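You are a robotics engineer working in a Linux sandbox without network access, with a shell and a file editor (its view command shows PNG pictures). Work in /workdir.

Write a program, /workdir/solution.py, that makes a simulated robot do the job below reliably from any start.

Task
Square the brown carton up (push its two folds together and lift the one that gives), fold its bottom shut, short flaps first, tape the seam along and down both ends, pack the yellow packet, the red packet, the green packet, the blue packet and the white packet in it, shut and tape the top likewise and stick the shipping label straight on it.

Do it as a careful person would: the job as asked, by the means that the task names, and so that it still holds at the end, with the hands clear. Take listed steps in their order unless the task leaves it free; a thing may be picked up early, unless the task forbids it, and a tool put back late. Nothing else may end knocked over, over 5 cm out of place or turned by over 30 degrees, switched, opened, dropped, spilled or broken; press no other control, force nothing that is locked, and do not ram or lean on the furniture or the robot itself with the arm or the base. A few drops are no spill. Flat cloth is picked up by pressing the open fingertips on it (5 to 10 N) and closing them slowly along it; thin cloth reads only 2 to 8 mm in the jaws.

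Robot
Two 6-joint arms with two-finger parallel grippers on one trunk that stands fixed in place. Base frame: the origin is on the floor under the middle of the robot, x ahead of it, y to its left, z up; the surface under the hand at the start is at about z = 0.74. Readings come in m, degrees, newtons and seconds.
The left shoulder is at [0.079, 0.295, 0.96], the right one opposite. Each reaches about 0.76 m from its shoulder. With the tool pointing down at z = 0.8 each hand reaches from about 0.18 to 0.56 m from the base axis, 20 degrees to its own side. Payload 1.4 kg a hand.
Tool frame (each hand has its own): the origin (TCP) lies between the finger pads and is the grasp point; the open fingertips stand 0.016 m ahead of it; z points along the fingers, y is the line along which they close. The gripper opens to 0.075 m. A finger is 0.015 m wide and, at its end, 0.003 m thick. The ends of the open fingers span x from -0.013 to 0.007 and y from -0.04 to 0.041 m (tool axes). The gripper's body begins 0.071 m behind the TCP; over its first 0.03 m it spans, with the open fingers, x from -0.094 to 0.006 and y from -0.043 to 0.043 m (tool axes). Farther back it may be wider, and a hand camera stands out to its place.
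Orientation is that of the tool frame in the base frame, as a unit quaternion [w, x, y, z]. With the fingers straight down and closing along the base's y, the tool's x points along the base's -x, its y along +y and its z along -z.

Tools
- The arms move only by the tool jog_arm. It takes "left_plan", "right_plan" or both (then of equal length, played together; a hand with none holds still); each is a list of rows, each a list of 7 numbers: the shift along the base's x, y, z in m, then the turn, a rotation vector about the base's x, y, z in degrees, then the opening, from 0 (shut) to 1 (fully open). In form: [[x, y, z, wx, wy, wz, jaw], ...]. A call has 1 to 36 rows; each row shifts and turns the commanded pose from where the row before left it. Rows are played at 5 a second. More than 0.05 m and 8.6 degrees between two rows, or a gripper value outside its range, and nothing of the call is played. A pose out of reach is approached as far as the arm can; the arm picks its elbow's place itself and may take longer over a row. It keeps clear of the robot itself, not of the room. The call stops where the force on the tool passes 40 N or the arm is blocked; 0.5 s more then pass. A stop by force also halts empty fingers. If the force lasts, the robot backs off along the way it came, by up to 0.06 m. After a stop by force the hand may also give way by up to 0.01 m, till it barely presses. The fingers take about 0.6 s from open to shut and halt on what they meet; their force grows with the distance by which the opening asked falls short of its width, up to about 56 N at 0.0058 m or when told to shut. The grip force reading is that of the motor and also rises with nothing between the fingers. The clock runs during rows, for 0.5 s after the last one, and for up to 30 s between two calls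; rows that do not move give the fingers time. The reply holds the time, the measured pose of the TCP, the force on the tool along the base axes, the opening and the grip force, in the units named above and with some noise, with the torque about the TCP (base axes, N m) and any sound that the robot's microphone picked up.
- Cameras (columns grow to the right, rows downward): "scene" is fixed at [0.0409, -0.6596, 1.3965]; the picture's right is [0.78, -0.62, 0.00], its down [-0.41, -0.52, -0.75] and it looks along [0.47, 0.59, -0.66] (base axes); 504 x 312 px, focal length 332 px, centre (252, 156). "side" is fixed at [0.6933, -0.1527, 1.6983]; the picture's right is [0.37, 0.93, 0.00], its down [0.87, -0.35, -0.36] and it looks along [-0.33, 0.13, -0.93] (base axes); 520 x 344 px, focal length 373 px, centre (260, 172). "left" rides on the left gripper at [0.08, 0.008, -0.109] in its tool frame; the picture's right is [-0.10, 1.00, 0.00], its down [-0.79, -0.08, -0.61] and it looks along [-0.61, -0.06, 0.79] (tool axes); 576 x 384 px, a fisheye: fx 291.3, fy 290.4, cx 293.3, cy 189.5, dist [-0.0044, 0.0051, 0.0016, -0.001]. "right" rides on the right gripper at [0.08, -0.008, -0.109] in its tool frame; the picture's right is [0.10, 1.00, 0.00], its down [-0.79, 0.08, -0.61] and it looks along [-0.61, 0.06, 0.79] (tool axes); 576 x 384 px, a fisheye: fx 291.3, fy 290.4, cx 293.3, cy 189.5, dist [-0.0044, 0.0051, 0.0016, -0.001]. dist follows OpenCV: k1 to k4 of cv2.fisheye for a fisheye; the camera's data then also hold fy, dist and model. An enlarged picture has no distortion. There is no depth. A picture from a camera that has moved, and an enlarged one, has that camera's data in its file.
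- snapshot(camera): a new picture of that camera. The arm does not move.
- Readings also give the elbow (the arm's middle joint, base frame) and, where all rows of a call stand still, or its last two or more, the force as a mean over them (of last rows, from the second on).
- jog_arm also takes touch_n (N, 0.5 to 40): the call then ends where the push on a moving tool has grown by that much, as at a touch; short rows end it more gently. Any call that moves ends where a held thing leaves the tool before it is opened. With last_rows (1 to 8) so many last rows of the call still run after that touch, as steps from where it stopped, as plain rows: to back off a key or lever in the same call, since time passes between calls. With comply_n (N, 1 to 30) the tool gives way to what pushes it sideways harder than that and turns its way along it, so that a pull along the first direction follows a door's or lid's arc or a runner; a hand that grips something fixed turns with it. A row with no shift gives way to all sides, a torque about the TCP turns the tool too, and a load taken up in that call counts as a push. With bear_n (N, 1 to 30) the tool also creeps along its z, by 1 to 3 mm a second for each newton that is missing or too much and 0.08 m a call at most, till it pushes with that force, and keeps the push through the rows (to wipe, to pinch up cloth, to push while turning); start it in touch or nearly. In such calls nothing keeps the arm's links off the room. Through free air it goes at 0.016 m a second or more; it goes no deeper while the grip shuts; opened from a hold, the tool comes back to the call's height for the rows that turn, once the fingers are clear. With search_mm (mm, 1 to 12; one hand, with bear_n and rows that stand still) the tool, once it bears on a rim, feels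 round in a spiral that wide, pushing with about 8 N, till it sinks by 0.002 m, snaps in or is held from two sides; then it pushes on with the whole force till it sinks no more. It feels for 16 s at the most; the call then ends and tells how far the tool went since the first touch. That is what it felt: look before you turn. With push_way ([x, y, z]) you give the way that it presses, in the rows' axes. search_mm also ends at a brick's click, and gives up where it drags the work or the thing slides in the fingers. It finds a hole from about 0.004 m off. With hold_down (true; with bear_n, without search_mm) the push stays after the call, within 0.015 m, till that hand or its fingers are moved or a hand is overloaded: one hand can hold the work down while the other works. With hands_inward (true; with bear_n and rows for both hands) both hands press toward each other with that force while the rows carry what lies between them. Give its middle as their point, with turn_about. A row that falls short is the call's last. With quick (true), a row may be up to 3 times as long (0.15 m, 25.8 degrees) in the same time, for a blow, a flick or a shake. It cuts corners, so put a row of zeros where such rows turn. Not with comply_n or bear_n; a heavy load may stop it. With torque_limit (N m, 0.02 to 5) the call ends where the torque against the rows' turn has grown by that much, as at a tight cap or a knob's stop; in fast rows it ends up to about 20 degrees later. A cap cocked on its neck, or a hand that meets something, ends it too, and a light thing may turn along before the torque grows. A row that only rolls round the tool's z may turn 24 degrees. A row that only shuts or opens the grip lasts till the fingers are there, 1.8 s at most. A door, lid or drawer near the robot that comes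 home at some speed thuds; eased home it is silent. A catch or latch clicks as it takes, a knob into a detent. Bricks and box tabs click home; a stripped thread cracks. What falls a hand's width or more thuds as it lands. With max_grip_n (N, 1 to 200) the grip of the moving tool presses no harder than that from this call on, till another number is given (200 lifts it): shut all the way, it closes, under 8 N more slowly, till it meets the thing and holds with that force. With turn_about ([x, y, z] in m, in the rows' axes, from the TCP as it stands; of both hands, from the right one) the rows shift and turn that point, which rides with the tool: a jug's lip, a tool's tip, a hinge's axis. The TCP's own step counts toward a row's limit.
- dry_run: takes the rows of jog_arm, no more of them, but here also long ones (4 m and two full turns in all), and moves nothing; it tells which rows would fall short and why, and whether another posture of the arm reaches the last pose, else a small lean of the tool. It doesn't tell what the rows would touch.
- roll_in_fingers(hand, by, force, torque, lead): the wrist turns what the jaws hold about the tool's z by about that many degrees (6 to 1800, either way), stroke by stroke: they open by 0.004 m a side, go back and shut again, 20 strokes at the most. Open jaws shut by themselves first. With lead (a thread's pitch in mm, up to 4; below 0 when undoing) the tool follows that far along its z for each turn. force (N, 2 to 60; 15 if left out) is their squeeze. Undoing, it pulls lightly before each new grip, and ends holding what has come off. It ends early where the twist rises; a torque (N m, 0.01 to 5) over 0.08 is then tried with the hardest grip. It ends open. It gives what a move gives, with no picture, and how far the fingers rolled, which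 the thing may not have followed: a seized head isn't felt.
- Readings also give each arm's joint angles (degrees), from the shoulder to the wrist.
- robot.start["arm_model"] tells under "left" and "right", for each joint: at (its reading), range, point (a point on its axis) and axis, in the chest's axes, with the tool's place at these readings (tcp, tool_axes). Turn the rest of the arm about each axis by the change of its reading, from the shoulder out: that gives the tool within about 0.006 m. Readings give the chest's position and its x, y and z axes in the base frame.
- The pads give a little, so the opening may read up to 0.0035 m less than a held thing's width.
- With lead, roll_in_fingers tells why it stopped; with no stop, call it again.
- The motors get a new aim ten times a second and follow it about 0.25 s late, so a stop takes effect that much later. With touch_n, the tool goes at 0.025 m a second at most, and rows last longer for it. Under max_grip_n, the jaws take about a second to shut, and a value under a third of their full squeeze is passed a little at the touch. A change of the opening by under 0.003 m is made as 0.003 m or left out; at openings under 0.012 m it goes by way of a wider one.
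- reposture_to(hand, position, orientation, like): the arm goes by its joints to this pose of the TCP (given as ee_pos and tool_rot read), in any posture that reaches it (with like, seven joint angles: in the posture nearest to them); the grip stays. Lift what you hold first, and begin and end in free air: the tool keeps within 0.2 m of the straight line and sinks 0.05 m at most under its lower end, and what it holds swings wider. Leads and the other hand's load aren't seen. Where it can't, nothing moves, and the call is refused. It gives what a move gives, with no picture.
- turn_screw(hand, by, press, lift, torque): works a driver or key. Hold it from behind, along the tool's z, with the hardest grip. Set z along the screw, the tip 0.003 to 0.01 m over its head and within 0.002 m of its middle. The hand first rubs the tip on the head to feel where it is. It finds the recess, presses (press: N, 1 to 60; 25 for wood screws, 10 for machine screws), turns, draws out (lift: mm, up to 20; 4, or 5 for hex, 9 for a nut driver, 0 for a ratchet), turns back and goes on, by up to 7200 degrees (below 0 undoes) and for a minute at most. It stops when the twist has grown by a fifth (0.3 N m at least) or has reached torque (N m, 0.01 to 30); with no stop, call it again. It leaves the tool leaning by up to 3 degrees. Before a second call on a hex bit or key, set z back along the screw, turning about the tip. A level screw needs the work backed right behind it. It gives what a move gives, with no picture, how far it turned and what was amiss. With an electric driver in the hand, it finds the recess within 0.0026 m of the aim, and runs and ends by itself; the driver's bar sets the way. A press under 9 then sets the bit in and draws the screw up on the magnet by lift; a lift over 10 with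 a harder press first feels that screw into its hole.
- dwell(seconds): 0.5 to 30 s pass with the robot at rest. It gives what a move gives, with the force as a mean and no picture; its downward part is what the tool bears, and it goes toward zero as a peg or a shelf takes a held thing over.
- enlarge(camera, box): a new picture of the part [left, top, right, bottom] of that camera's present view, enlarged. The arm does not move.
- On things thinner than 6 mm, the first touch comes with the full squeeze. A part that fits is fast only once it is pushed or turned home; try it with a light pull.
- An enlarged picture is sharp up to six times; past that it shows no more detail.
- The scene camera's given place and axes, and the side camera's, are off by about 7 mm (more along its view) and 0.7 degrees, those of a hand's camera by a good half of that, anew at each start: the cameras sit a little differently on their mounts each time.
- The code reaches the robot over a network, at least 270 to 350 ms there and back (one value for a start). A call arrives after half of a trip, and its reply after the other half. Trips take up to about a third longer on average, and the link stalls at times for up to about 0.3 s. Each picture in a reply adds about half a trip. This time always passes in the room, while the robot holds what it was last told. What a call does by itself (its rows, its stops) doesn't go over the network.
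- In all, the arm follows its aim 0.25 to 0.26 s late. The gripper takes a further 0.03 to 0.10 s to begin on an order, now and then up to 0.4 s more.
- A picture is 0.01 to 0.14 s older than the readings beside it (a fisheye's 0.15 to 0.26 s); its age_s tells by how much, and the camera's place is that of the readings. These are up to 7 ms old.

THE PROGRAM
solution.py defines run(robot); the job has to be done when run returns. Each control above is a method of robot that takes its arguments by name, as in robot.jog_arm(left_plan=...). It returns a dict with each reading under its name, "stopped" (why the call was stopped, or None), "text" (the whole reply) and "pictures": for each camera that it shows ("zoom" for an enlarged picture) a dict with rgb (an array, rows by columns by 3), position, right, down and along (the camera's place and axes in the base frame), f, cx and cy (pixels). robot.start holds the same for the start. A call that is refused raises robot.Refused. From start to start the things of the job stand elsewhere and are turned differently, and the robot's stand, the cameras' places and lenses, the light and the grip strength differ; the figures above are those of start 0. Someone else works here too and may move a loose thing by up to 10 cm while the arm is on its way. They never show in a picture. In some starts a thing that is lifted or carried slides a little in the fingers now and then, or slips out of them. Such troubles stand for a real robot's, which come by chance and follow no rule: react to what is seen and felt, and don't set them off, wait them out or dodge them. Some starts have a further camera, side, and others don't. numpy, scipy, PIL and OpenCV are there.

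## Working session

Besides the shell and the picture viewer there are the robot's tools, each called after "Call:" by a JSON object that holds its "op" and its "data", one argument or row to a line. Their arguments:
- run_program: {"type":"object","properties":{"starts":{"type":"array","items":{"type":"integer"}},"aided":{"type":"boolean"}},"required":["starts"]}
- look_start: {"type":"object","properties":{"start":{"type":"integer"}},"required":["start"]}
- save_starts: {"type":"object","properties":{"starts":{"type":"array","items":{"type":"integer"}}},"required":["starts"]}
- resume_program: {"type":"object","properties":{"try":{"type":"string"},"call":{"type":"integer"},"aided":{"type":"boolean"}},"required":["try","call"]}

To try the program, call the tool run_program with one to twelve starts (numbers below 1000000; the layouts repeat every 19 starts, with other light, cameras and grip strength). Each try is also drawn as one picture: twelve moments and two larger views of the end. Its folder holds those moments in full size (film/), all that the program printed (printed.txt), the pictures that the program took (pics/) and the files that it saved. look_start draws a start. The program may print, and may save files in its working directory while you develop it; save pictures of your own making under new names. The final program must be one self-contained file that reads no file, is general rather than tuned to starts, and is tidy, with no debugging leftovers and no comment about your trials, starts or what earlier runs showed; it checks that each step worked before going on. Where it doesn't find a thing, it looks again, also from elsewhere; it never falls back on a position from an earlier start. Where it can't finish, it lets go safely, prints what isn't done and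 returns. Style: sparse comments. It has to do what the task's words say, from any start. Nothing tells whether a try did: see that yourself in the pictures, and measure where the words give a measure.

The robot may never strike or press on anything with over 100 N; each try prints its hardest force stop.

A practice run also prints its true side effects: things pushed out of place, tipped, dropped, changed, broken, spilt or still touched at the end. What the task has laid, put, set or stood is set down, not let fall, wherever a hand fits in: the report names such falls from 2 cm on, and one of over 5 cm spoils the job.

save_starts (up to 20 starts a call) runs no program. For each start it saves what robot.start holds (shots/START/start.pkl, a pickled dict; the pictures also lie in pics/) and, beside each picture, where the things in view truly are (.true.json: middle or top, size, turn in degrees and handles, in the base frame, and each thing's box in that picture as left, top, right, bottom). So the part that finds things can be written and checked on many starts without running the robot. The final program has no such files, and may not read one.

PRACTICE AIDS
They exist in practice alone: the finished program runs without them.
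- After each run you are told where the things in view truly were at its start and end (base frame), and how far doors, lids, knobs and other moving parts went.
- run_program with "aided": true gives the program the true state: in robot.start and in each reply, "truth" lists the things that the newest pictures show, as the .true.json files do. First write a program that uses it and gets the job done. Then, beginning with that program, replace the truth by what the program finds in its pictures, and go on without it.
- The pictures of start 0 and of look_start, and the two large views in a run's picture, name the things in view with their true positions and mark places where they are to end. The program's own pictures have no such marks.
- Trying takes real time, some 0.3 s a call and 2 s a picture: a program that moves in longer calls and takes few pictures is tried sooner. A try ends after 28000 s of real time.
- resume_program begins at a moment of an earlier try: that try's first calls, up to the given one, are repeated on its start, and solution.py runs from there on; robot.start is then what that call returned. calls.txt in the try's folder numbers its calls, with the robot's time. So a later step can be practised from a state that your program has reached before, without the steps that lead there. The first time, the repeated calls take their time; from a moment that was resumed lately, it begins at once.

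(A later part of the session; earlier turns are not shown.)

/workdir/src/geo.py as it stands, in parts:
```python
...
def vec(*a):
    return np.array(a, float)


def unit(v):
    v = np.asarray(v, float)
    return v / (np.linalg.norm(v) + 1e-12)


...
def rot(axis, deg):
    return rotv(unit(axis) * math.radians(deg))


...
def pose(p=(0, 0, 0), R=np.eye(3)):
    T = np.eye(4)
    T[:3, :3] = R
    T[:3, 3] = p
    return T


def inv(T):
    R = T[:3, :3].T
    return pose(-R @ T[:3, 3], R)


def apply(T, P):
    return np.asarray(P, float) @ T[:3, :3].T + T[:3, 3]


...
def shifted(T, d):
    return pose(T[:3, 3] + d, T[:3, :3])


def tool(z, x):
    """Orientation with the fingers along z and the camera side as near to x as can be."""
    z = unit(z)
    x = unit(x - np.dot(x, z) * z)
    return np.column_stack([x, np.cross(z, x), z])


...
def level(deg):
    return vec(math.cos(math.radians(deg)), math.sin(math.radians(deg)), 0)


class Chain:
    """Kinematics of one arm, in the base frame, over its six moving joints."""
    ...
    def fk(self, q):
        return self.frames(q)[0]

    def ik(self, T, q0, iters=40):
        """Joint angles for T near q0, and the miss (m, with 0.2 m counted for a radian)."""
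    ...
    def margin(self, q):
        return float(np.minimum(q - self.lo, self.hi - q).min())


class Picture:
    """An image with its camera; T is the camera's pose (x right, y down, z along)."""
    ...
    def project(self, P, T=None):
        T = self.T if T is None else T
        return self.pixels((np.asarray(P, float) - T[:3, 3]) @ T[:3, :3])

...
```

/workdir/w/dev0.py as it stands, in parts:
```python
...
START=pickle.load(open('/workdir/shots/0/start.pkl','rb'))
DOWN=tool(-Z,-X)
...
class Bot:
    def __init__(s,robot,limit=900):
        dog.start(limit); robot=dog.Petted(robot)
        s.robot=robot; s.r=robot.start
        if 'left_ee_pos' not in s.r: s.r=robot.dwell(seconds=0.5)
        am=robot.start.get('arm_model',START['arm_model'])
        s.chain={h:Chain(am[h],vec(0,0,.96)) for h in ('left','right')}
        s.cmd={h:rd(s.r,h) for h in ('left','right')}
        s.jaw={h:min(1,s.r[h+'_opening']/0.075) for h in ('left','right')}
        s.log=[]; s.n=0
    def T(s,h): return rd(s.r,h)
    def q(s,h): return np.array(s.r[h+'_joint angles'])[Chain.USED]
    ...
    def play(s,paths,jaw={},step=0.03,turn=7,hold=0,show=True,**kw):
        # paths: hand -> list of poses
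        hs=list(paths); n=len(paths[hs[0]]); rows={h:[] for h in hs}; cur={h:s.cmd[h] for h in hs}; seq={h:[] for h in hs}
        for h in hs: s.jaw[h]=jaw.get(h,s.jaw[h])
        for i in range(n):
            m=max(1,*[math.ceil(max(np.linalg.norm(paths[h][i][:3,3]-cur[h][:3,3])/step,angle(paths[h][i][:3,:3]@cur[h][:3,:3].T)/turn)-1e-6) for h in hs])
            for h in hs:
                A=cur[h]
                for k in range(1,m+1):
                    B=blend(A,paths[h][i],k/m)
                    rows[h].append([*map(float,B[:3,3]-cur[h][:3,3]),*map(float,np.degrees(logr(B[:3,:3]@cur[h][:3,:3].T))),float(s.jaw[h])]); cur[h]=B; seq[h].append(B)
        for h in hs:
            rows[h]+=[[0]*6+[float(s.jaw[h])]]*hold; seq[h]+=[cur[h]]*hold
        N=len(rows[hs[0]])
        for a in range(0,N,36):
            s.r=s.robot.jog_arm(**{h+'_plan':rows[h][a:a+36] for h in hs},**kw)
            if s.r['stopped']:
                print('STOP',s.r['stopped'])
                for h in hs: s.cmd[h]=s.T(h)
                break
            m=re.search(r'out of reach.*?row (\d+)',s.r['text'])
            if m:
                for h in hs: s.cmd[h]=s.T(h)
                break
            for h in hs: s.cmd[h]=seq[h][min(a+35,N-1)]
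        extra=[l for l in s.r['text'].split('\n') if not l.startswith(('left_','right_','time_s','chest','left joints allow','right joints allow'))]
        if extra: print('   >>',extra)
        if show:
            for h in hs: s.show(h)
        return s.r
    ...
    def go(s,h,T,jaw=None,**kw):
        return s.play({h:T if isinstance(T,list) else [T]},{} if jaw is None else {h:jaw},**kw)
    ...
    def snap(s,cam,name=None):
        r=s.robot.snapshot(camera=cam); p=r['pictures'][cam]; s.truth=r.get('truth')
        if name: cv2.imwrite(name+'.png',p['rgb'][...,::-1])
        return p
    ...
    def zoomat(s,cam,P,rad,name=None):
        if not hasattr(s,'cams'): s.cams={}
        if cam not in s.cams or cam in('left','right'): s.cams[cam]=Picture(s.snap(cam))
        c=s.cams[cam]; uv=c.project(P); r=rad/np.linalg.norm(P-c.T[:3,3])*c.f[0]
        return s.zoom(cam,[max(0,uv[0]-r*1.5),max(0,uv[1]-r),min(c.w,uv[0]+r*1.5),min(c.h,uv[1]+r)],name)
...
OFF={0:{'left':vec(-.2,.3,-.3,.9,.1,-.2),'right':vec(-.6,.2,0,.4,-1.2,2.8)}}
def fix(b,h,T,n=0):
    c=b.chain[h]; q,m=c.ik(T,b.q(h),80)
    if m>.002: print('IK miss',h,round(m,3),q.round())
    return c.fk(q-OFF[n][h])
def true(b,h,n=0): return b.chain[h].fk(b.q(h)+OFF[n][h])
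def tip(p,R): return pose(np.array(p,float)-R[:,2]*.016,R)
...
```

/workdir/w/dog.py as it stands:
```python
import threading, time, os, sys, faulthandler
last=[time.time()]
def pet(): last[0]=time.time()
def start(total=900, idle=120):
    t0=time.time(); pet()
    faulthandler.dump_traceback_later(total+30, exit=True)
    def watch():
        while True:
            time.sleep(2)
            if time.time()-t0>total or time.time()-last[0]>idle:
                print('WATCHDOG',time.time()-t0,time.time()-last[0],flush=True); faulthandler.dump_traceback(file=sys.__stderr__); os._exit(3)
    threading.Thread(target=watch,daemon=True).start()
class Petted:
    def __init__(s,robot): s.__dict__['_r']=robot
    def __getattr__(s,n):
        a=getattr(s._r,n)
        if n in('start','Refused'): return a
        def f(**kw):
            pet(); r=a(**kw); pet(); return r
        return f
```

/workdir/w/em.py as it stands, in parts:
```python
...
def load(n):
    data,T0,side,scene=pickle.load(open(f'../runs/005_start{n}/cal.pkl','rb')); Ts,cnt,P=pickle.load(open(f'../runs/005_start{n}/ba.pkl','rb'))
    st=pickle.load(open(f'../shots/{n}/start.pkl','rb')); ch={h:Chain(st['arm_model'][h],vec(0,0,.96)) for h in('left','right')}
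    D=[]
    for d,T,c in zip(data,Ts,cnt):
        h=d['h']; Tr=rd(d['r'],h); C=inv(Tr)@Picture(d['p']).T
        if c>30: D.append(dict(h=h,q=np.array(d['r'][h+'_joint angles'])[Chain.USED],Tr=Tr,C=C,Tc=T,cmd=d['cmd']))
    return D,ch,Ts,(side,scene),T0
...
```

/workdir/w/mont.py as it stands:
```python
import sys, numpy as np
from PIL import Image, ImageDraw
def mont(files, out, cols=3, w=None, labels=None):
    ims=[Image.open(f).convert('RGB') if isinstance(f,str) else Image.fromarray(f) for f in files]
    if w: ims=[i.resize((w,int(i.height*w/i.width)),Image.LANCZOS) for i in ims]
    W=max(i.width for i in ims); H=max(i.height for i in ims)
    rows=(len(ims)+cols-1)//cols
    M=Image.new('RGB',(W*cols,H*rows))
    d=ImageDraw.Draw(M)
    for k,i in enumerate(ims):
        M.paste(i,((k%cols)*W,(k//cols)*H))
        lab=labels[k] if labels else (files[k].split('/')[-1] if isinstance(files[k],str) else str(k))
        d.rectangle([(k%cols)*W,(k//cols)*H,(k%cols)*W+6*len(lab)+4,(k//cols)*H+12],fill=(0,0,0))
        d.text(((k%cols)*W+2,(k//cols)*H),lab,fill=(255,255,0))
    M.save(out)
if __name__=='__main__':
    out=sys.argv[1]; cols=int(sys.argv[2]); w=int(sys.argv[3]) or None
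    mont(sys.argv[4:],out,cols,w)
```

View /workdir/w/a.png

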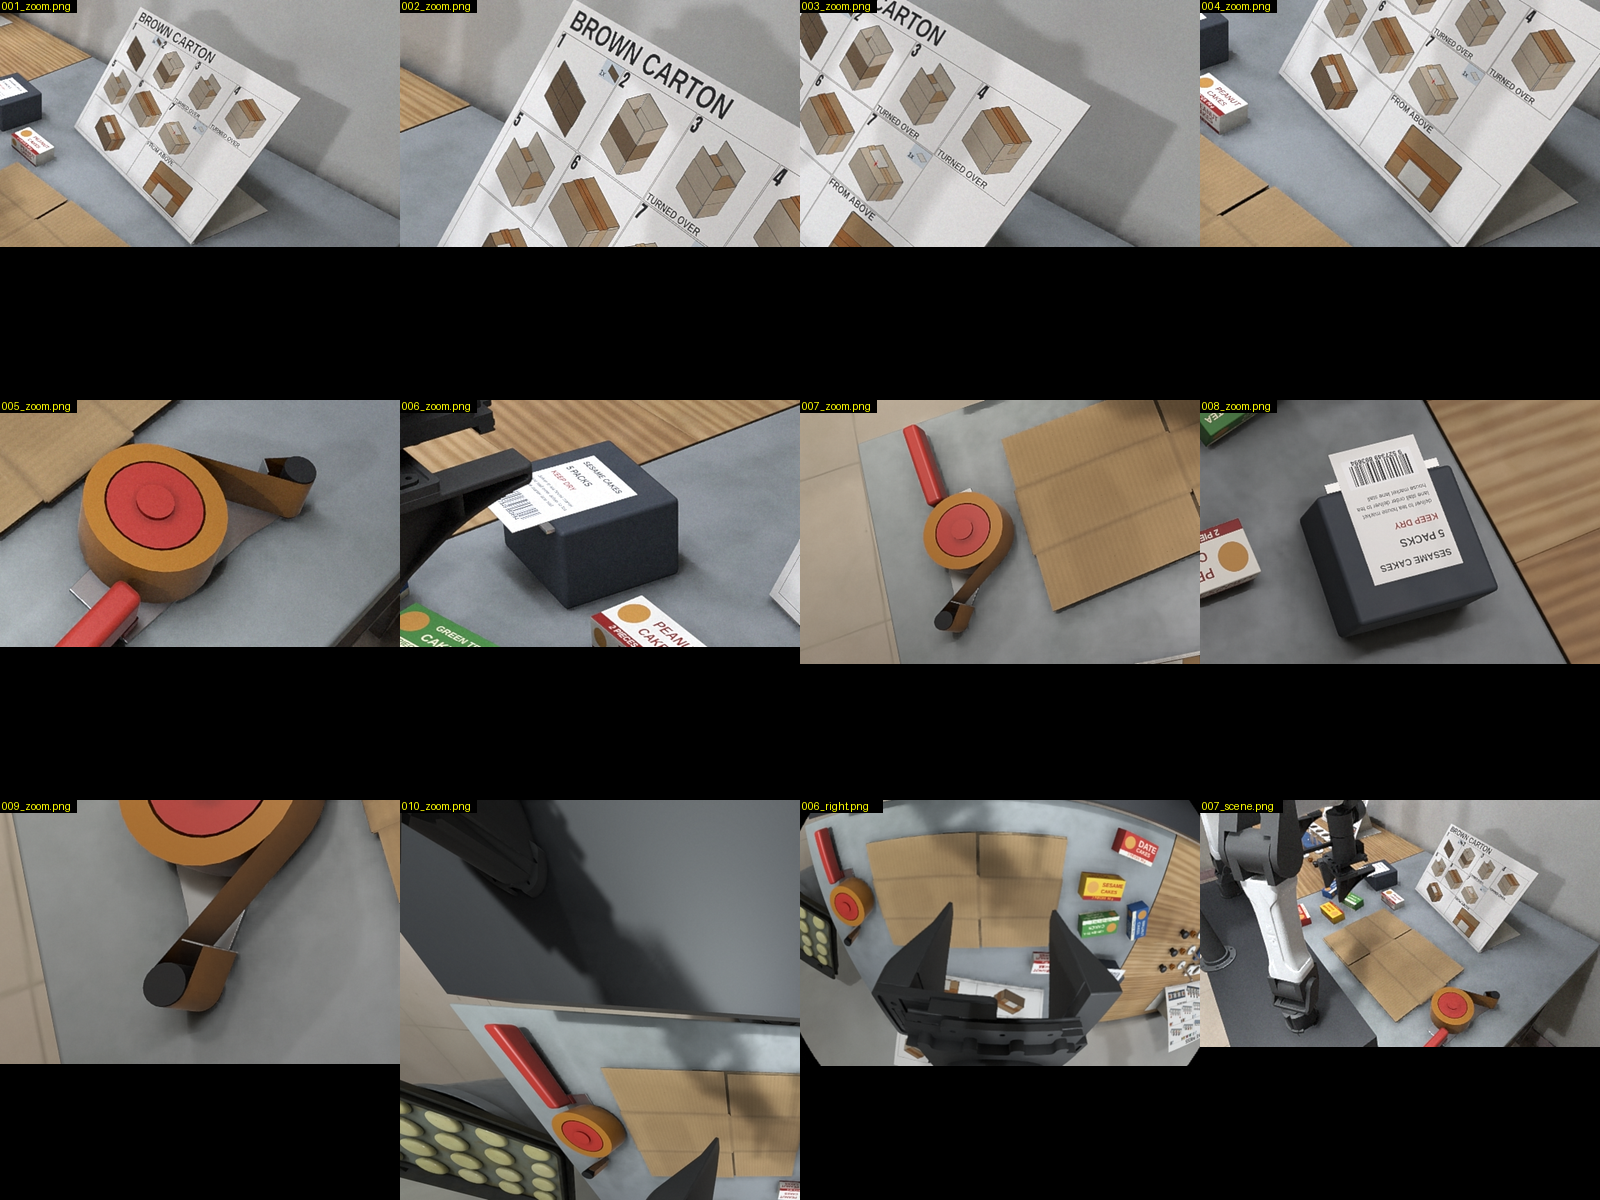

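```bash
cd /workdir; cat > solution.py <<'E'
import sys; sys.path.insert(0,'/workdir/w')
from dev0 import *
def run(robot):
    sys.stdout=open('log.txt','w',buffering=1)
    b=Bot(robot,400)
    G=pose(vec(.34,-.472,.769),rot(Z,5))
    out=[]
    def look(eye,at,x,name,rad):
        z=unit(at-eye); 
        # camera along is tool (-.61,.06,.79)
        R=tool(z,x)@rot(Y,37.6)
        T=pose(eye-R@vec(.08,-.008,-.109),R)
        q,m=b.chain['right'].ik(T,b.q('right'),80); print(name,'ik',m,q.round())
        if m>.002: return
        b.go('right',T,hold=3); 
        p=b.snap('right',name+'f'); pz=b.zoomat('right',at,rad,name); out.append((name,p,pz,b.q('right'),b.T('right'),b.truth))
        for t in b.truth:
            if 'gun' in t['name']: print(t)
    b.go('left',pose(vec(.28,.45,1.0),DOWN))
    look(apply(G,vec(.0,0,.3)),apply(G,vec(0,0,0)),X,'g0',.13)
    look(apply(G,vec(.12,-.02,.25)),apply(G,vec(.12,-.02,0)),X,'g1',.05)
    look(apply(G,vec(-.06,0,.25)),apply(G,vec(-.08,0,0)),X,'g2',.07)
    look(apply(G,vec(.05,.16,.2)),apply(G,vec(.12,-.02,0)),X,'g3',.05)
    look(apply(G,vec(.22,.06,.2)),apply(G,vec(.12,-.02,0)),X,'g4',.05)
    look(apply(G,vec(-.05,.15,.2)),apply(G,vec(-.07,0,0)),X,'g5',.07)
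    pickle.dump(out,open('g.pkl','wb'))
E
cd w; python3 fake0.py 0; cat /tmp/fk/log.txt
```

```text
   >> ['']
t3 l p[0.28 0.45 1.  ] e[-0.  0. -0.] er0.1 F[0 0 0] o0.0750 g0 q[-30   7  93  80  90 -30]
g0 ik 0.35441472682014413 [ -44.  -23.  154.   20.   65. -118.]
g1 ik 0.3117622343794726 [ -31.   12.  138.   -4.   72. -118.]
g2 ik 0.40650696471046177 [ -57.  -30.  165.   24.   63. -118.]
g3 ik 0.0662018389672326 [-17.  23. 167. -74.  96. 118.]
g4 ik 0.14313830771660485 [-15.  24. 114.  21. 108. 118.]
g5 ik 0.09060341019307207 [-29. -50. 175.  -4.  99. 118.]
```

```bash
cd /workdir; python3 - <<'E'
s=open('solution.py').read()
a=s.index("        z=unit(at-eye)"); e=s.index("        b.go('right',T,hold=3)")
s=s[:a]+'''        z=unit(at-eye); best=None
        for hd in range(0,360,30):
          for off in (0,15,30):
            R=tool(z,level(hd))@rot(Y,37.6-off)
            T=pose(eye-R@vec(.08,-.008,-.109),R)
            q,m=b.chain['right'].ik(T,b.q('right'),80)
            sc=m*1000+off*.01+np.abs(q-b.q('right')).max()*.005+(b.chain['right'].margin(q)<5)
            if best is None or sc<best[0]: best=(sc,T,q,m)
        sc,T,q,m=best; print(name,'ik',m,q.round())
        if m>.002: return
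'''+s[e:]
open('solution.py','w').write(s)
E
cd w; python3 fake0.py 0; cat /tmp/fk/log.txt
```

```text
   >> ['']
t3 l p[0.28 0.45 1.  ] e[-0.  0. -0.] er0.1 F[0 0 0] o0.0750 g0 q[-30   7  93  80  90 -30]
g0 ik 4.951754010939303e-06 [-56.  10. 119.  48.  53.  96.]
   >> ['']
t8 r p[ 0.347 -0.477  0.934] e[0. 0. 0.] er0.1 F[0 0 0] o0.0750 g0 q[-55  10 119  48  53  96]Traceback (most recent call last):
  File "/workdir/w/fake0.py", line 36, in <module>
    import solution; solution.run(Fake(int(sys.argv[1]) if len(sys.argv)>1 else 0))
                     ~~~~~~~~~~~~^^^^^^^^^^^^^^^^^^^^^^^^^^^^^^^^^^^^^^^^^^^^^^^^^^
  File "/workdir/solution.py", line 24, in run
    look(apply(G,vec(.0,0,.3)),apply(G,vec(0,0,0)),X,'g0',.13)
    ~~~~^^^^^^^^^^^^^^^^^^^^^^^^^^^^^^^^^^^^^^^^^^^^^^^^^^^^^^
  File "/workdir/solution.py", line 21, in look
    for t in b.truth:
             ^^^^^^^
TypeError: 'NoneType' object is not iterable
```

```bash
cd /workdir; sed -i 's/for t in b.truth:/for t in b.truth or []:/' solution.py; cd w; python3 fake0.py 0; grep ik /tmp/fk/log.txt; grep reach /tmp/fk/log.txt
```

```text
g0 ik 4.951754010939303e-06 [-56.  10. 119.  48.  53.  96.]
g1 ik 1.2447975884863512e-05 [-41.  50.  69.  70.  53.  76.]
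g2 ik 1.7914191087803481e-06 [-62.  29. 105.  69.  63.  54.]
g3 ik 1.058310510979877e-05 [-24.  13. 120.  26.  82.  68.]
g4 ik 6.708270007369444e-05 [  2.  65.  63.  80. 148. -86.]
g5 ik 8.032222531452948e-06 [-43. -31. 169.   6.  81. 104.]
   >> ['right hand out of reach: row 8 miss 0.009 q [-13.   8. 145. -17. 109. 118.]']
```

Call:
{"op": "run_program", "data": {
  "starts": [0],
  "aided": true
}}

```text
start 0: the program ran to its end; ended at 32 s after 25 calls; force stops 0; side effects: none; picture: runs/012_start0/film.png
truly, at the start (base frame, m): brown carton middle [0.377, -0.099, 0.742], turned -89.0 degrees; yellow packet middle [0.328, 0.108, 0.757], turned 93.0 degrees; brown carton inside top [0.332, -0.1, 0.828], turned -89.0 degrees; red packet middle [0.227, 0.166, 0.757], turned 83.0 degrees; green packet middle [0.424, 0.13, 0.757], turned -78.0 degrees; blue packet middle [0.408, 0.246, 0.757], turned 23.0 degrees; white packet middle [0.558, 0.033, 0.757], turned -92.0 degrees; shipping label middle [0.582, 0.194, 0.815], turned -97.0 degrees; brown carton left bottom flap middle [0.286, -0.066, 0.749], turned to 0.0 degrees (shut 90.0, open 0.0); brown carton front bottom flap middle [0.283, -0.101, 0.742], turned to 0.0 degrees (shut 90.0, open 0.0); brown carton left wall middle [0.376, -0.064, 0.749], turned to 2.0 degrees (shut 90.0, open 0.0); brown carton back bottom flap middle [0.286, -0.271, 0.752], turned to 0.0 degrees (shut 90.0, open 0.0); brown carton left top flap middle [0.466, -0.062, 0.749], turned to 0.0 degrees (shut 90.0, open 0.0); label feeder middle [0.608, 0.191, 0.777], turned -97.0 degrees; brown carton front top flap middle [0.471, -0.097, 0.742], turned to 0.0 degrees (shut 90.0, open 0.0); brown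 carton back wall middle [0.38, -0.269, 0.752], turned to 178.0 degrees (shut 90.0, open 0.0)
truly, at the end (base frame, m): brown carton middle [0.377, -0.099, 0.742], turned -89.0 degrees; yellow packet middle [0.328, 0.108, 0.757], turned 93.0 degrees; brown carton inside top [0.332, -0.1, 0.828], turned -89.0 degrees; red packet middle [0.227, 0.166, 0.757], turned 83.0 degrees; green packet middle [0.424, 0.13, 0.757], turned -78.0 degrees; blue packet middle [0.408, 0.246, 0.757], turned 23.0 degrees; white packet middle [0.558, 0.033, 0.757], turned -92.0 degrees; shipping label middle [0.582, 0.194, 0.815], turned -97.0 degrees; red tape gun middle [0.34, -0.472, 0.769], turned 5.0 degrees; brown carton back bottom flap middle [0.286, -0.271, 0.752], turned to 0.0 degrees (shut 90.0, open 0.0); brown carton back wall middle [0.38, -0.269, 0.752], turned to 178.0 degrees (shut 90.0, open 0.0); brown carton back top flap middle [0.474, -0.267, 0.752], turned to 0.0 degrees (shut 90.0, open 0.0); black pommel middle [0.443, 0.498, 0.754], turned 180.0 degrees; guide bush middle [0.443, 0.56, 0.749], turned -90.0 degrees; brown carton front bottom flap middle [0.283, -0.101, 0.742], turned to 0.0 degrees (shut 90.0, open 0.0); plunger middle [0.443, 0.63, 0.786], turned -90.0 degrees
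truly, parts that move: brown carton left bottom flap turns from 90 (shut) to 0 (open) degrees: 0 at the start, 0 to 0 on the way, 0 at the end; brown carton front bottom flap turns from 90 (shut) to 0 (open) degrees: 0 at the start, 0 to 0 on the way, 0 at the end; brown carton left wall turns from 90 (shut) to 0 (open) degrees: 2 at the start, 2 to 2 on the way, 2 at the end; brown carton back bottom flap turns from 90 (shut) to 0 (open) degrees: 0 at the start, 0 to 0 on the way, 0 at the end; brown carton left top flap turns from 90 (shut) to 0 (open) degrees: 0 at the start, 0 to 0 on the way, 0 at the end; brown carton front top flap turns from 90 (shut) to 0 (open) degrees: 0 at the start, 0 to 0 on the way, 0 at the end; brown carton back wall turns from 90 (shut) to 0 (open) degrees: 178 at the start, 178 to 178 on the way, 178 at the end; brown carton back top flap turns from 90 (shut) to 0 (open) degrees: 0 at the start, 0 to 0 on the way, 0 at the end
```

```bash
cd /workdir; cat > w/gv2.py <<'E'
from dev0 import *
from mont import mont
out=pickle.load(open('../runs/012_start0/g.pkl','rb')); ch=Chain(START['arm_model']['right'],vec(0,0,.96))
G=pose(vec(.34,-.472,.769),rot(Z,5)); ims=[]
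for k,z in ((0,.027),(0,-.027),(1,.027),(2,.012)):
    name,p,pz,q,T,tr=out[k]; pic=Picture(pz); Tt=ch.fk(q+OFF[0]['right']); pic.T=Tt@inv(T)@pic.T
    s=.0004; a=np.arange(-.17,.17,s); c=np.arange(.08,-.08,-s)
    A,C=np.meshgrid(a,c); P=np.stack([A,C,A*0+z],-1)
    uv=pic.project(apply(G,P)).astype(np.float32); im=cv2.remap(pic.rgb,uv[...,0],uv[...,1],cv2.INTER_CUBIC); im=(255*(im/255)**.7).astype(np.uint8)
    for v in np.arange(-.16,.17,.02):
        for w in np.arange(-.06,.07,.02): cv2.circle(im,(int((v+.17)/s),int((.08-w)/s)),2,(0,0,255) if abs(v)>1e-6 and abs(w)>1e-6 else (0,255,0),-1)
    ims.append(im)
mont(ims,'a.png',2)
mont([o[2]['rgb'] for o in out],'b.png',3,520)
E
cd w; python3 gv2.py
```

```text
(no output)
```

View /workdir/w/a.png

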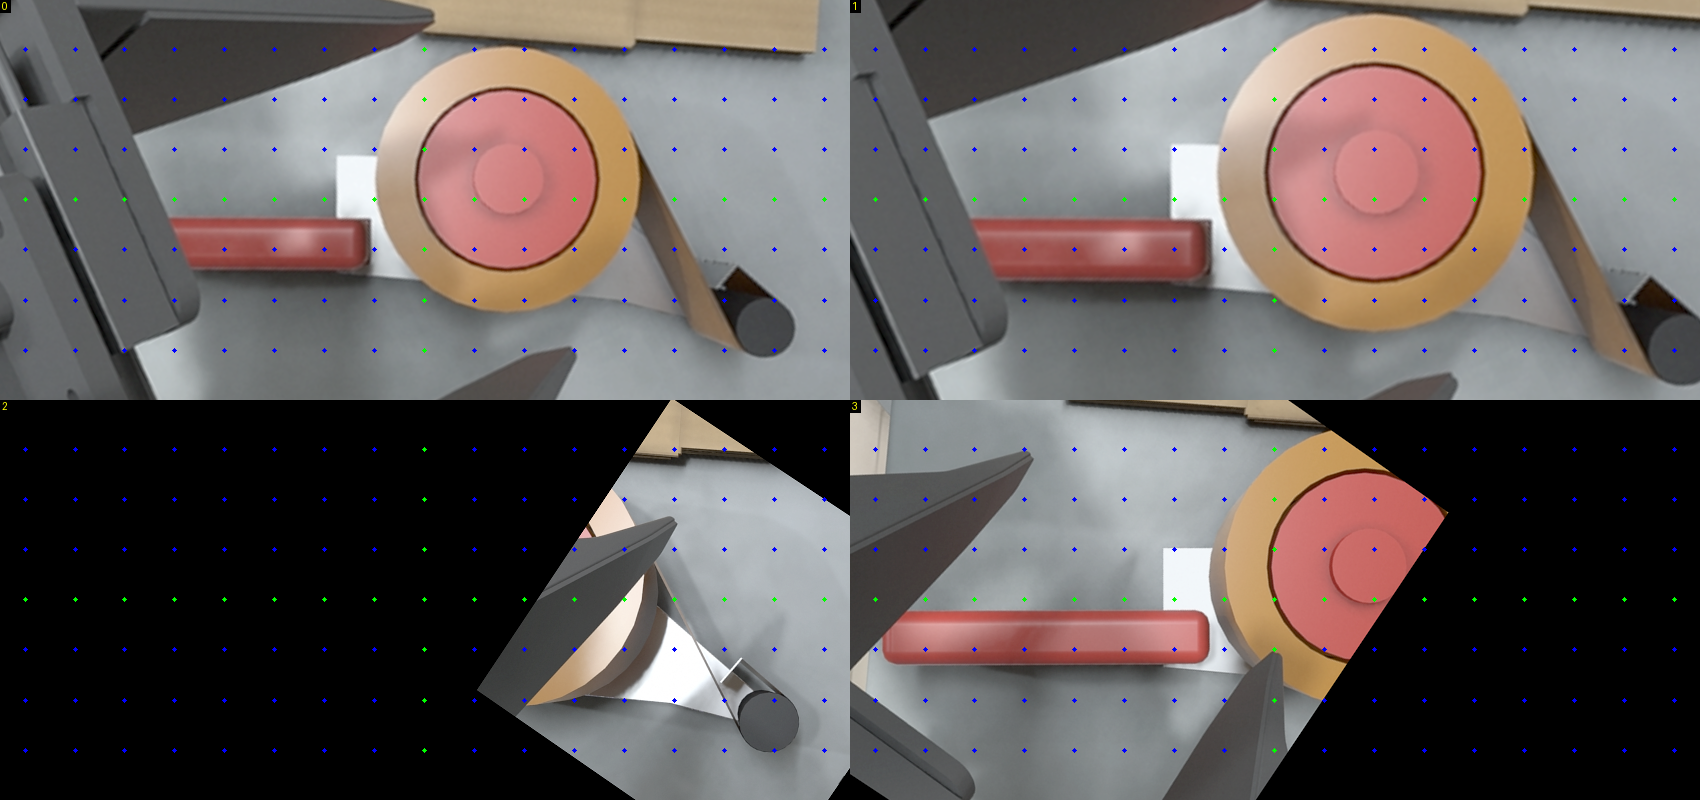

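View /workdir/w/b.png

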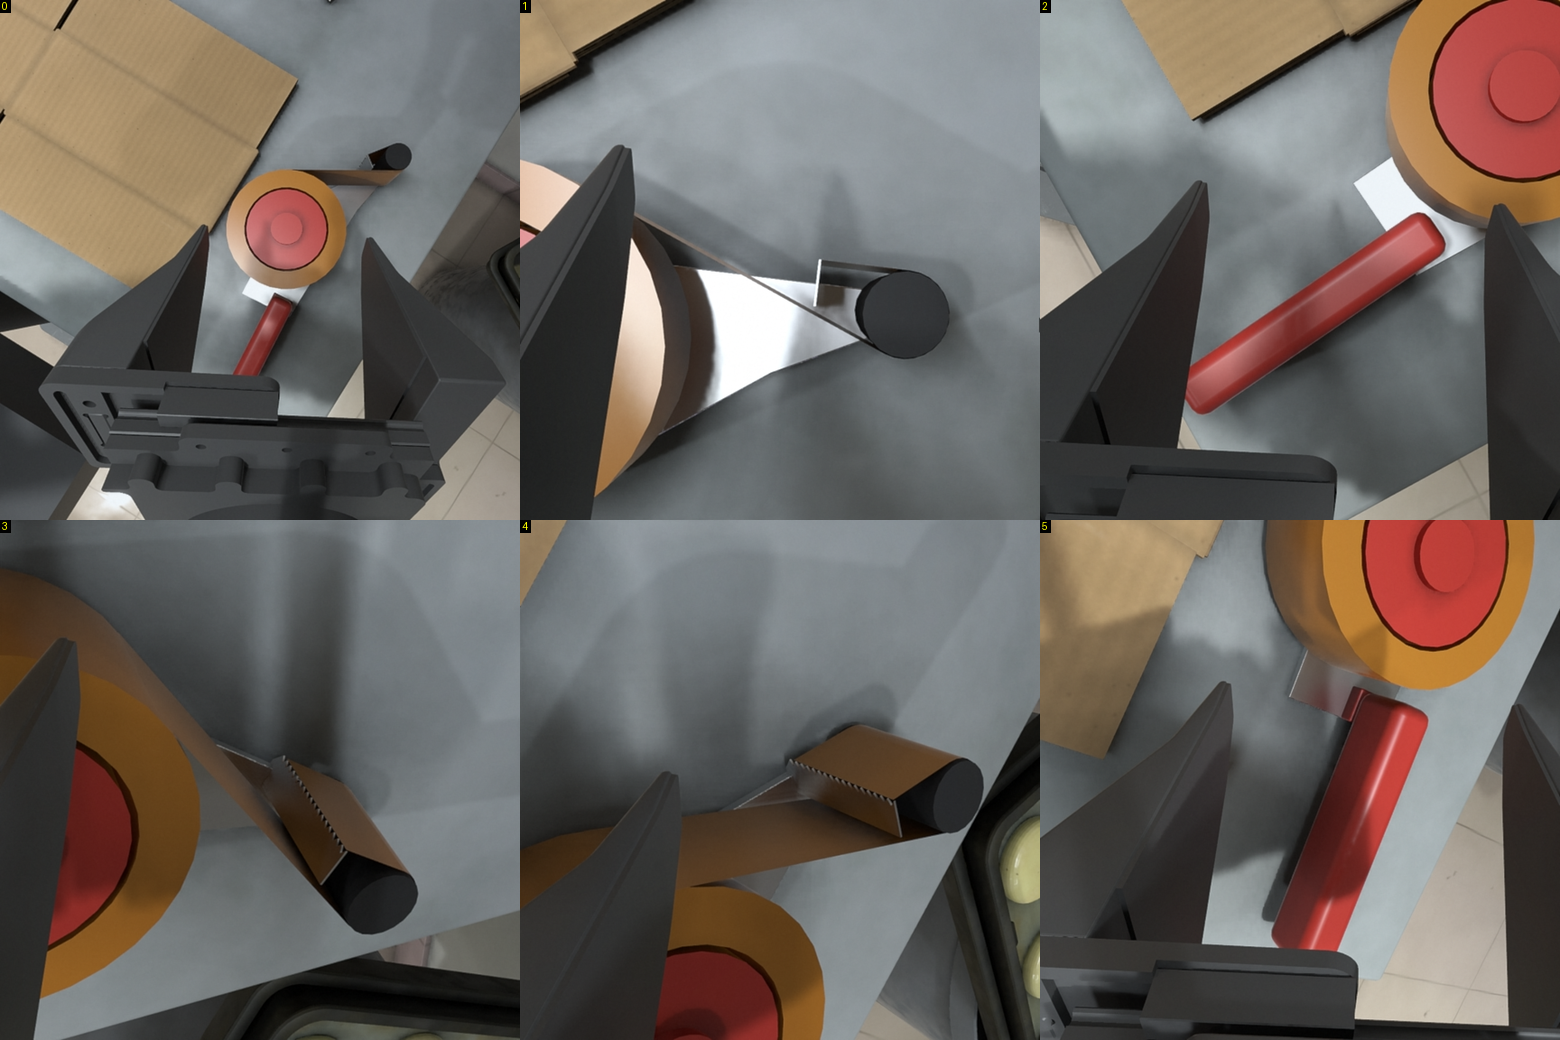

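```bash
cd /workdir
cat >> w/dev0.py <<'E'
ROLLER=vec(.139,-.05,0)
def grip(tau,gx,flip=False,gz=0):
    t=math.radians(tau); s=-1 if flip else 1
    return pose(vec(gx,-.017,gz),tool(vec(math.sin(t),0,-math.cos(t)),-s*vec(math.cos(t),0,math.sin(t))))
def gunat(p,drag,lean):
    # roller centre at p, upright, handle leaning toward drag by lean deg
    gz=np.cross(-Z,-drag); R=rot(np.cross(Z,drag),lean)@np.column_stack([-Z,-drag,gz])
    return pose(p-R@ROLLER,R)
def sounds(r): return [l for l in r['text'].split('\n') if 'ound' in l or 'heard' in l]
E
cat > solution.py <<'E'
import sys; sys.path.insert(0,'/workdir/w')
from dev0 import *
def run(robot):
    sys.stdout=open('log.txt','w',buffering=1)
    b=Bot(robot,400)
    G=pose(vec(.34,-.472,.769),rot(Z,5)); g=grip(30,-.052,gz=-.004)
    F=lambda T:fix(b,'right',T)
    def gun(n=None):
        for c in ('left','side','scene'):
            b.snap(c)
            for t in b.truth or []:
                if 'gun' in t['name']: print('   ',c,t); return
    b.go('right',F(shifted(G@g,Z*.15)),.6)
    b.go('right',F(shifted(G@g,Z*.03)),step=.02); b.go('right',F(G@g),step=.008,hold=2)
    b.go('right',b.cmd['right'],0,hold=5); b.zoomat('scene',G[:3,3],.15,'a0')
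    b.go('right',F(shifted(G@g,Z*.03)),step=.005,hold=3); b.zoomat('scene',G[:3,3],.15,'a1'); gun()
    b.go('right',F(shifted(G@g,Z*.2)),step=.02,hold=3); gun(); b.zoomat('scene',G[:3,3]+Z*.15,.2,'a2')
    P=vec(.48,-.2,.764)
    b.go('right',F(gunat(P+Z*.08,-X,35)@g),step=.02,turn=5,hold=3); gun(); b.zoomat('scene',P+Z*.15,.2,'a3'); b.zoomat('side',P+Z*.1,.2,'a4')
    Rl=tool(vec(0,-.5,-.87),vec(0,-.87,.5))
    b.go('left',fix(b,'left',tip(vec(.40,.0,.80),Rl)),0)
    b.go('left',fix(b,'left',tip(vec(.40,-.01,.735),Rl)),0,step=.008); gun()
    b.snap('left','a5')
E
cd w; python3 fake0.py 0; cat /tmp/fk/log.txt | grep -v "^    \|\[''\]"
```

```text
t4 r p[ 0.291 -0.497  0.916] e[ 0.  0. -0.] er0.1 F[0 0 0] o0.0450 g0 q[-46  -4 124  39  68 -51]
t6 r p[ 0.291 -0.497  0.796] e[ 0.  0. -0.] er0.1 F[0 0 0] o0.0450 g0 q[-46  12 139   8  68 -51]
t8 r p[ 0.291 -0.497  0.766] e[0. 0. 0.] er0.1 F[0 0 0] o0.0450 g0 q[-46  18 141   0  68 -51]
t10 r p[ 0.291 -0.497  0.766] e[0. 0. 0.] er0.1 F[0 0 0] o0.0000 g0 q[-46  18 141   0  68 -51]
t12 r p[ 0.291 -0.497  0.796] e[ 0.  0. -0.] er0.1 F[0 0 0] o0.0000 g0 q[-46  12 139   8  68 -51]
t16 r p[ 0.291 -0.497  0.966] e[ 0.  0. -0.] er0.1 F[0 0 0] o0.0000 g0 q[-46  -6 114  51  68 -51]
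t21 r p[ 0.396 -0.193  1.016] e[0. 0. 0.] er0.1 F[0 0 0] o0.0000 g0 q[-11   9 116  39  26  65]
IK miss left 0.007 [ 27.  35. 110.  20.  64. 118.]
t25 l p[0.399 0.006 0.816] e[-0.  0.  0.] er0.2 F[0 0 0] o0.0000 g0 q[ 27  35 110  19  64 118]
IK miss left 0.013 [ 28.  46. 110.   9.  64. 118.]
t27 l p[ 0.398 -0.004  0.751] e[-0.  0. -0.] er0.2 F[0 0 0] o0.0000 g0 q[ 28  46 110   8  64 118]
```

```bash
cd /workdir; sed -i 's/Rl=tool(vec(0,-.5,-.87),vec(0,-.87,.5))/Rl=tool(vec(0,-.3,-.9),vec(-.5,1,0))/' solution.py; cd w; python3 fake0.py 0; tail -4 /tmp/fk/log.txt
```

```text
   >> ['']
t24 l p[0.401 0.002 0.816] e[-0.  0. -0.] er0.1 F[0 0 0] o0.0000 g0 q[ 38  44  81  43  75 -23]
   >> ['']
t27 l p[ 0.401 -0.008  0.751] e[-0.  0.  0.] er0.1 F[0 0 0] o0.0000 g0 q[ 39  52  82  33  76 -22]
```

Call:
{"op": "run_program", "data": {
  "starts": [0],
  "aided": true
}}

```text
start 0: the program ran to its end; ended at 34 s after 21 calls; force stops 0; side effects: ct carton left is still touched; ct gun is still touched; picture: runs/013_start0/film.png
truly, at the start (base frame, m): brown carton middle [0.377, -0.099, 0.742], turned -89.0 degrees; yellow packet middle [0.328, 0.108, 0.757], turned 93.0 degrees; brown carton inside top [0.332, -0.1, 0.828], turned -89.0 degrees; red packet middle [0.227, 0.166, 0.757], turned 83.0 degrees; green packet middle [0.424, 0.13, 0.757], turned -78.0 degrees; blue packet middle [0.408, 0.246, 0.757], turned 23.0 degrees; white packet middle [0.558, 0.033, 0.757], turned -92.0 degrees; shipping label middle [0.582, 0.194, 0.815], turned -97.0 degrees; brown carton left bottom flap middle [0.286, -0.066, 0.749], turned to 0.0 degrees (shut 90.0, open 0.0); brown carton front bottom flap middle [0.283, -0.101, 0.742], turned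 to 0.0 degrees (shut 90.0, open 0.0); brown carton left wall middle [0.376, -0.064, 0.749], turned to 2.0 degrees (shut 90.0, open 0.0); brown carton back bottom flap middle [0.286, -0.271, 0.752], turned to 0.0 degrees (shut 90.0, open 0.0); brown carton left top flap middle [0.466, -0.062, 0.749], turned to 0.0 degrees (shut 90.0, open 0.0); label feeder middle [0.608, 0.191, 0.777], turned -97.0 degrees; brown carton front top flap middle [0.471, -0.097, 0.742], turned to 0.0 degrees (shut 90.0, open 0.0); brown carton back wall middle [0.38, -0.269, 0.752], turned to 178.0 degrees (shut 90.0, open 0.0)
truly, at the end (base frame, m): brown carton middle [0.377, -0.099, 0.742], turned -89.0 degrees; yellow packet middle [0.328, 0.108, 0.757], turned 93.0 degrees; brown carton inside top [0.332, -0.1, 0.828], turned -89.0 degrees; red packet middle [0.227, 0.166, 0.757], turned 83.0 degrees; green packet middle [0.424, 0.13, 0.757], turned -78.0 degrees; blue packet middle [0.408, 0.246, 0.757], turned 23.0 degrees; white packet middle [0.558, 0.033, 0.757], turned -92.0 degrees; shipping label middle [0.582, 0.194, 0.815], turned -97.0 degrees; brown carton left wall middle [0.376, -0.064, 0.748], turned to 2.1 degrees (shut 90.0, open 0.0); red tape gun middle [0.438, -0.207, 0.97], turned -8.0 degrees; brown carton left top flap middle [0.466, -0.062, 0.748], turned to 0.0 degrees (shut 90.0, open 0.0); brown carton front top flap middle [0.471, -0.098, 0.742], turned to 0.0 degrees (shut 90.0, open 0.0); brown carton left bottom flap middle [0.286, -0.066, 0.748], turned to 0.0 degrees (shut 90.0, open 0.0); brown carton front bottom flap middle [0.283, -0.101, 0.742], turned to 0.0 degrees (shut 90.0, open 0.0); brown carton back wall middle [0.38, -0.269, 0.752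], turned to 178.0 degrees (shut 90.0, open 0.0); brown carton back top flap middle [0.474, -0.267, 0.752], turned to 0.0 degrees (shut 90.0, open 0.0)
truly, parts that move: brown carton left bottom flap turns from 90 (shut) to 0 (open) degrees: 0 at the start, 0 to 0 on the way, 0 at the end; brown carton front bottom flap turns from 90 (shut) to 0 (open) degrees: 0 at the start, 0 to 0 on the way, 0 at the end; brown carton left wall turns from 90 (shut) to 0 (open) degrees: 2 at the start, 2 to 2.1 on the way, 2.1 at the end; brown carton back bottom flap turns from 90 (shut) to 0 (open) degrees: 0 at the start, 0 to 0 on the way, 0 at the end; brown carton left top flap turns from 90 (shut) to 0 (open) degrees: 0 at the start, 0 to 0 on the way, 0 at the end; brown carton front top flap turns from 90 (shut) to 0 (open) degrees: 0 at the start, 0 to 0 on the way, 0 at the end; brown carton back wall turns from 90 (shut) to 0 (open) degrees: 178 at the start, 178 to 178 on the way, 178 at the end; brown carton back top flap turns from 90 (shut) to 0 (open) degrees: 0 at the start, 0 to 0 on the way, 0 at the end
```

```bash
cd /workdir; cat last; d=$(./last); cat $d/log.txt; python3 w/mont.py w/a.png 3 520 $d/a?.png
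```

```text
#!/bin/bash
ls -d /workdir/runs/* | tail -1
t4 r p[ 0.287 -0.494  0.915] e[-4.  3. -1.] er1.7 F[-2.7  4.3 -1.3] o0.0449 g0 q[-46  -4 124  40  69 -49]
t6 r p[ 0.286 -0.492  0.795] e[-5.  6. -1.] er1.5 F[-0.4 -0.4  1.9] o0.0449 g0 q[-46  12 140   9  68 -50]
t8 r p[ 0.289 -0.495  0.765] e[-3.  2. -0.] er0.7 F[-1.   0.8  3.5] o0.0449 g0 q[-46  18 142   0  68 -50]
t10 r p[ 0.289 -0.496  0.766] e[-2.  2. -0.] er0.6 F[-0.5  2.1  2.3] o0.0218 g57 q[-46  18 142   0  68 -50]
t14 r p[ 0.283 -0.493  0.791] e[-8.  4. -4.] er2.0 F[-0.4 -0.4 -9.8] o0.0218 g56 q[-46  12 140   9  69 -50]
    left {'name': 'red tape gun', 'centre': [0.333, -0.468, 0.792], 'size': [0.307, 0.125, 0.058], 'yaw': 4.0, 'tilt': 2, 'foot_top_z': [0.758, 0.826], 'handles': [[0.241, -0.492, 0.795]]}
t18 r p[ 0.285 -0.497  0.961] e[-6. -0. -4.] er2.2 F[ 1.9  0.6 -7.6] o0.0218 g56 q[-46  -5 114  52  70 -50]
    left {'name': 'red tape gun', 'centre': [0.335, -0.472, 0.962], 'size': [0.307, 0.125, 0.058], 'yaw': 4.0, 'tilt': 2, 'foot_top_z': [0.927, 0.996], 'handles': [[0.243, -0.497, 0.965]]}
t25 r p[ 0.395 -0.197  1.001] e[ -1.  -3. -15.] er4.8 F[ 6.3 -3.9 -4.1] o0.0218 g55 q[-11   9 116  40  31  66]
    left {'name': 'red tape gun', 'centre': [0.438, -0.208, 0.969], 'size': [0.307, 0.125, 0.058], 'yaw': -8.0, 'tilt': 86, 'foot_top_z': [0.804, 1.135], 'handles': [[0.375, -0.201, 1.04]]}
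t30 l p[0.398 0.004 0.82 ] e[-3.  2.  3.] er1.9 F[-6.6  4.7  0.4] o0.0000 g38 q[ 38  44  81  44  76 -21]
t33 l p[ 0.397 -0.003  0.764] e[-3.  6. 12.] er1.1 F[-3.4  5.2 24. ] o0.0000 g37 q[ 39  50  82  36  76 -22]
    left {'name': 'red tape gun', 'centre': [0.438, -0.208, 0.97], 'size': [0.307, 0.125, 0.058], 'yaw': -8.0, 'tilt': 86, 'foot_top_z': [0.805, 1.135], 'handles': [[0.374, -0.201, 1.04]]}
```

View /workdir/w/a.png

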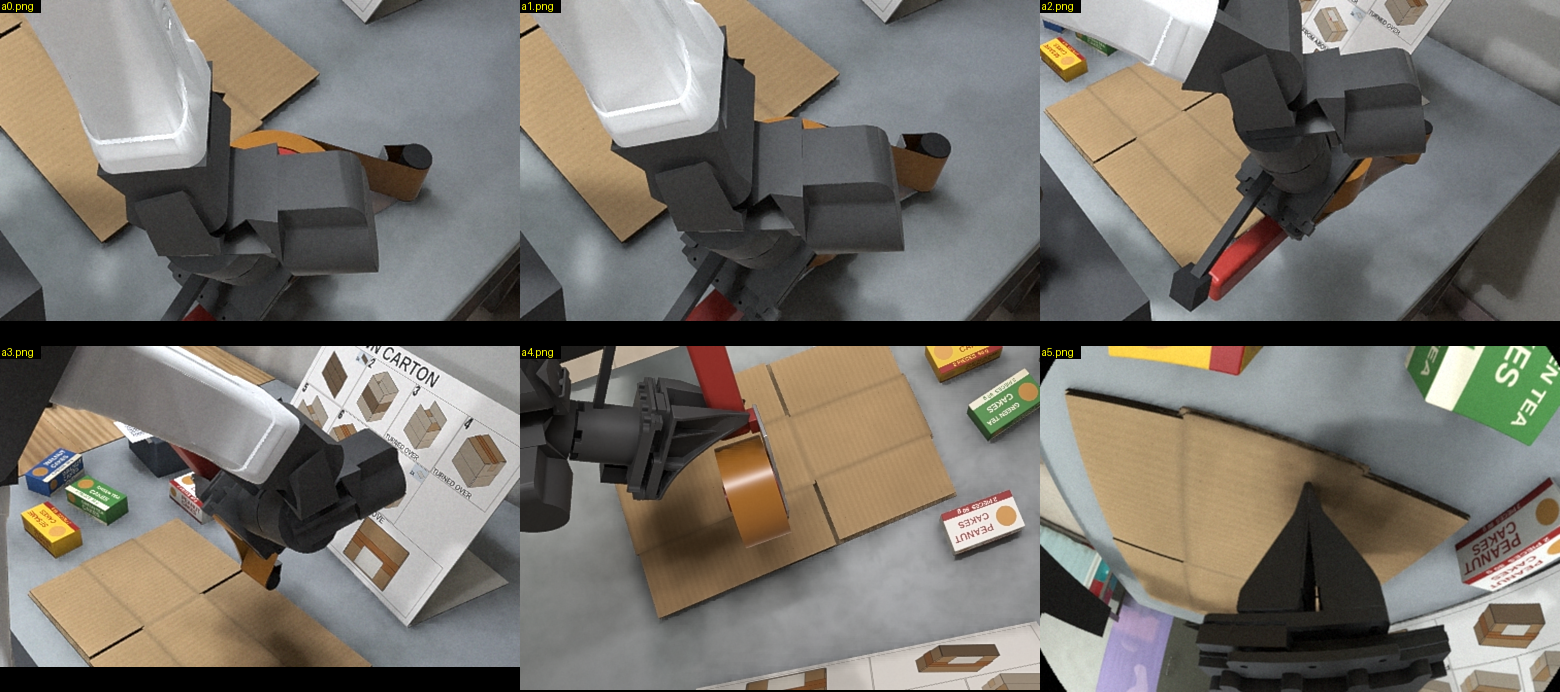

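```bash
cd /workdir; cat w/dog.py; cat runs/013_start0/calls.txt | tail -3; python3 - <<'E'
s=open('w/dev0.py').read()
s=s.replace("    def __init__(s,robot,limit=900):","    def __init__(s,robot,limit=900,res=None):")
s=s.replace("        s.log=[]; s.n=0\n","""        s.log=[]; s.n=0; s.states=[]
        if res:
            t=s.r['time_s']; s.states=[x for x in pickle.load(open('/workdir/runs/%s/state.pkl'%res,'rb')) if x[0]<=t+.01]
            s.cmd,s.jaw=dict(s.states[-1][1]),dict(s.states[-1][2])
""")
s=s.replace("        extra=[l for","        s.states.append((s.r['time_s'],dict(s.cmd),dict(s.jaw))); pickle.dump(s.states,open('state.pkl','wb'))\n        extra=[l for")
s+='''
def truth_of(b,word,cams=('left','side','scene','right')):
    out={}
    for c in cams:
        b.snap(c)
        for t in b.truth or []:
            if any(w in t['name'] for w in word.split('|')): t.pop('box',None); out[t['name']]=t
    for t in out.values(): print('    ',t)
    return out
'''
open('w/dev0.py','w').write(s)
E
cat > solution.py <<'E'
import sys; sys.path.insert(0,'/workdir/w')
from dev0 import *
def run(robot):
    sys.stdout=open('log.txt','w',buffering=1)
    b=Bot(robot,400)
    g=grip(30,-.052,gz=-.004); F=lambda T:fix(b,'right',T)
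    P=vec(.48,-.2,.764); b.jaw={'left':0,'right':0}
    Rl=tool(vec(0,-.3,-.9),vec(-.5,1,0))
    b.cmd={'left':fix(b,'left',tip(vec(.40,-.01,.735),Rl)),'right':F(gunat(P+Z*.08,-X,35)@g)}
    def at(d,lean=35,name=None,**kw):
        b.go('right',F(gunat(P+d,-X,lean)@g),step=.006,turn=3,hold=2,**kw)
        Tg=true(b,'right')@inv(g); print('    roller',apply(Tg,ROLLER).round(3),'gx',Tg[:3,0].round(2),'tq',b.r['right_wrist_torque'])
        if name: b.zoomat('scene',apply(Tg,ROLLER)+vec(.03,0,.02),.08,name)
    at(vec(0,0,.04)); at(vec(0,0,.025)); at(vec(0,0,.01),name='a0'); at(vec(0,0,-.005),name='a1')
    at(vec(-.03,0,-.005),name='a2'); at(vec(-.06,0,-.005)); at(vec(-.1,0,-.005),name='a3'); truth_of(b,'gun|tape',('left','side'))
    at(vec(-.13,0,.04),name='a4'); at(vec(-.15,0,.07),name='a5'); truth_of(b,'gun|tape',('left','side'))
E
cd w; python3 fake0.py 0; grep -i "miss\|reach" /tmp/fk/log.txt
```

```text
import threading, time, os, sys, faulthandler
last=[time.time()]
def pet(): last[0]=time.time()
def start(total=900, idle=120):
    t0=time.time(); pet()
    faulthandler.dump_traceback_later(total+30, exit=True)
    def watch():
        while True:
            time.sleep(2)
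            if time.time()-t0>total or time.time()-last[0]>idle:
                print('WATCHDOG',time.time()-t0,time.time()-last[0],flush=True); faulthandler.dump_traceback(file=sys.__stderr__); os._exit(3)
    threading.Thread(target=watch,daemon=True).start()
class Petted:
    def __init__(s,robot): s.__dict__['_r']=robot
    def __getattr__(s,n):
        a=getattr(s._r,n)
        if n in('start','Refused'): return a
        def f(**kw):
            pet(); r=a(**kw); pet(); return r
        return f
19 32.7 s jog_arm
20 33.0 s snapshot
21 33.5 s snapshot
```

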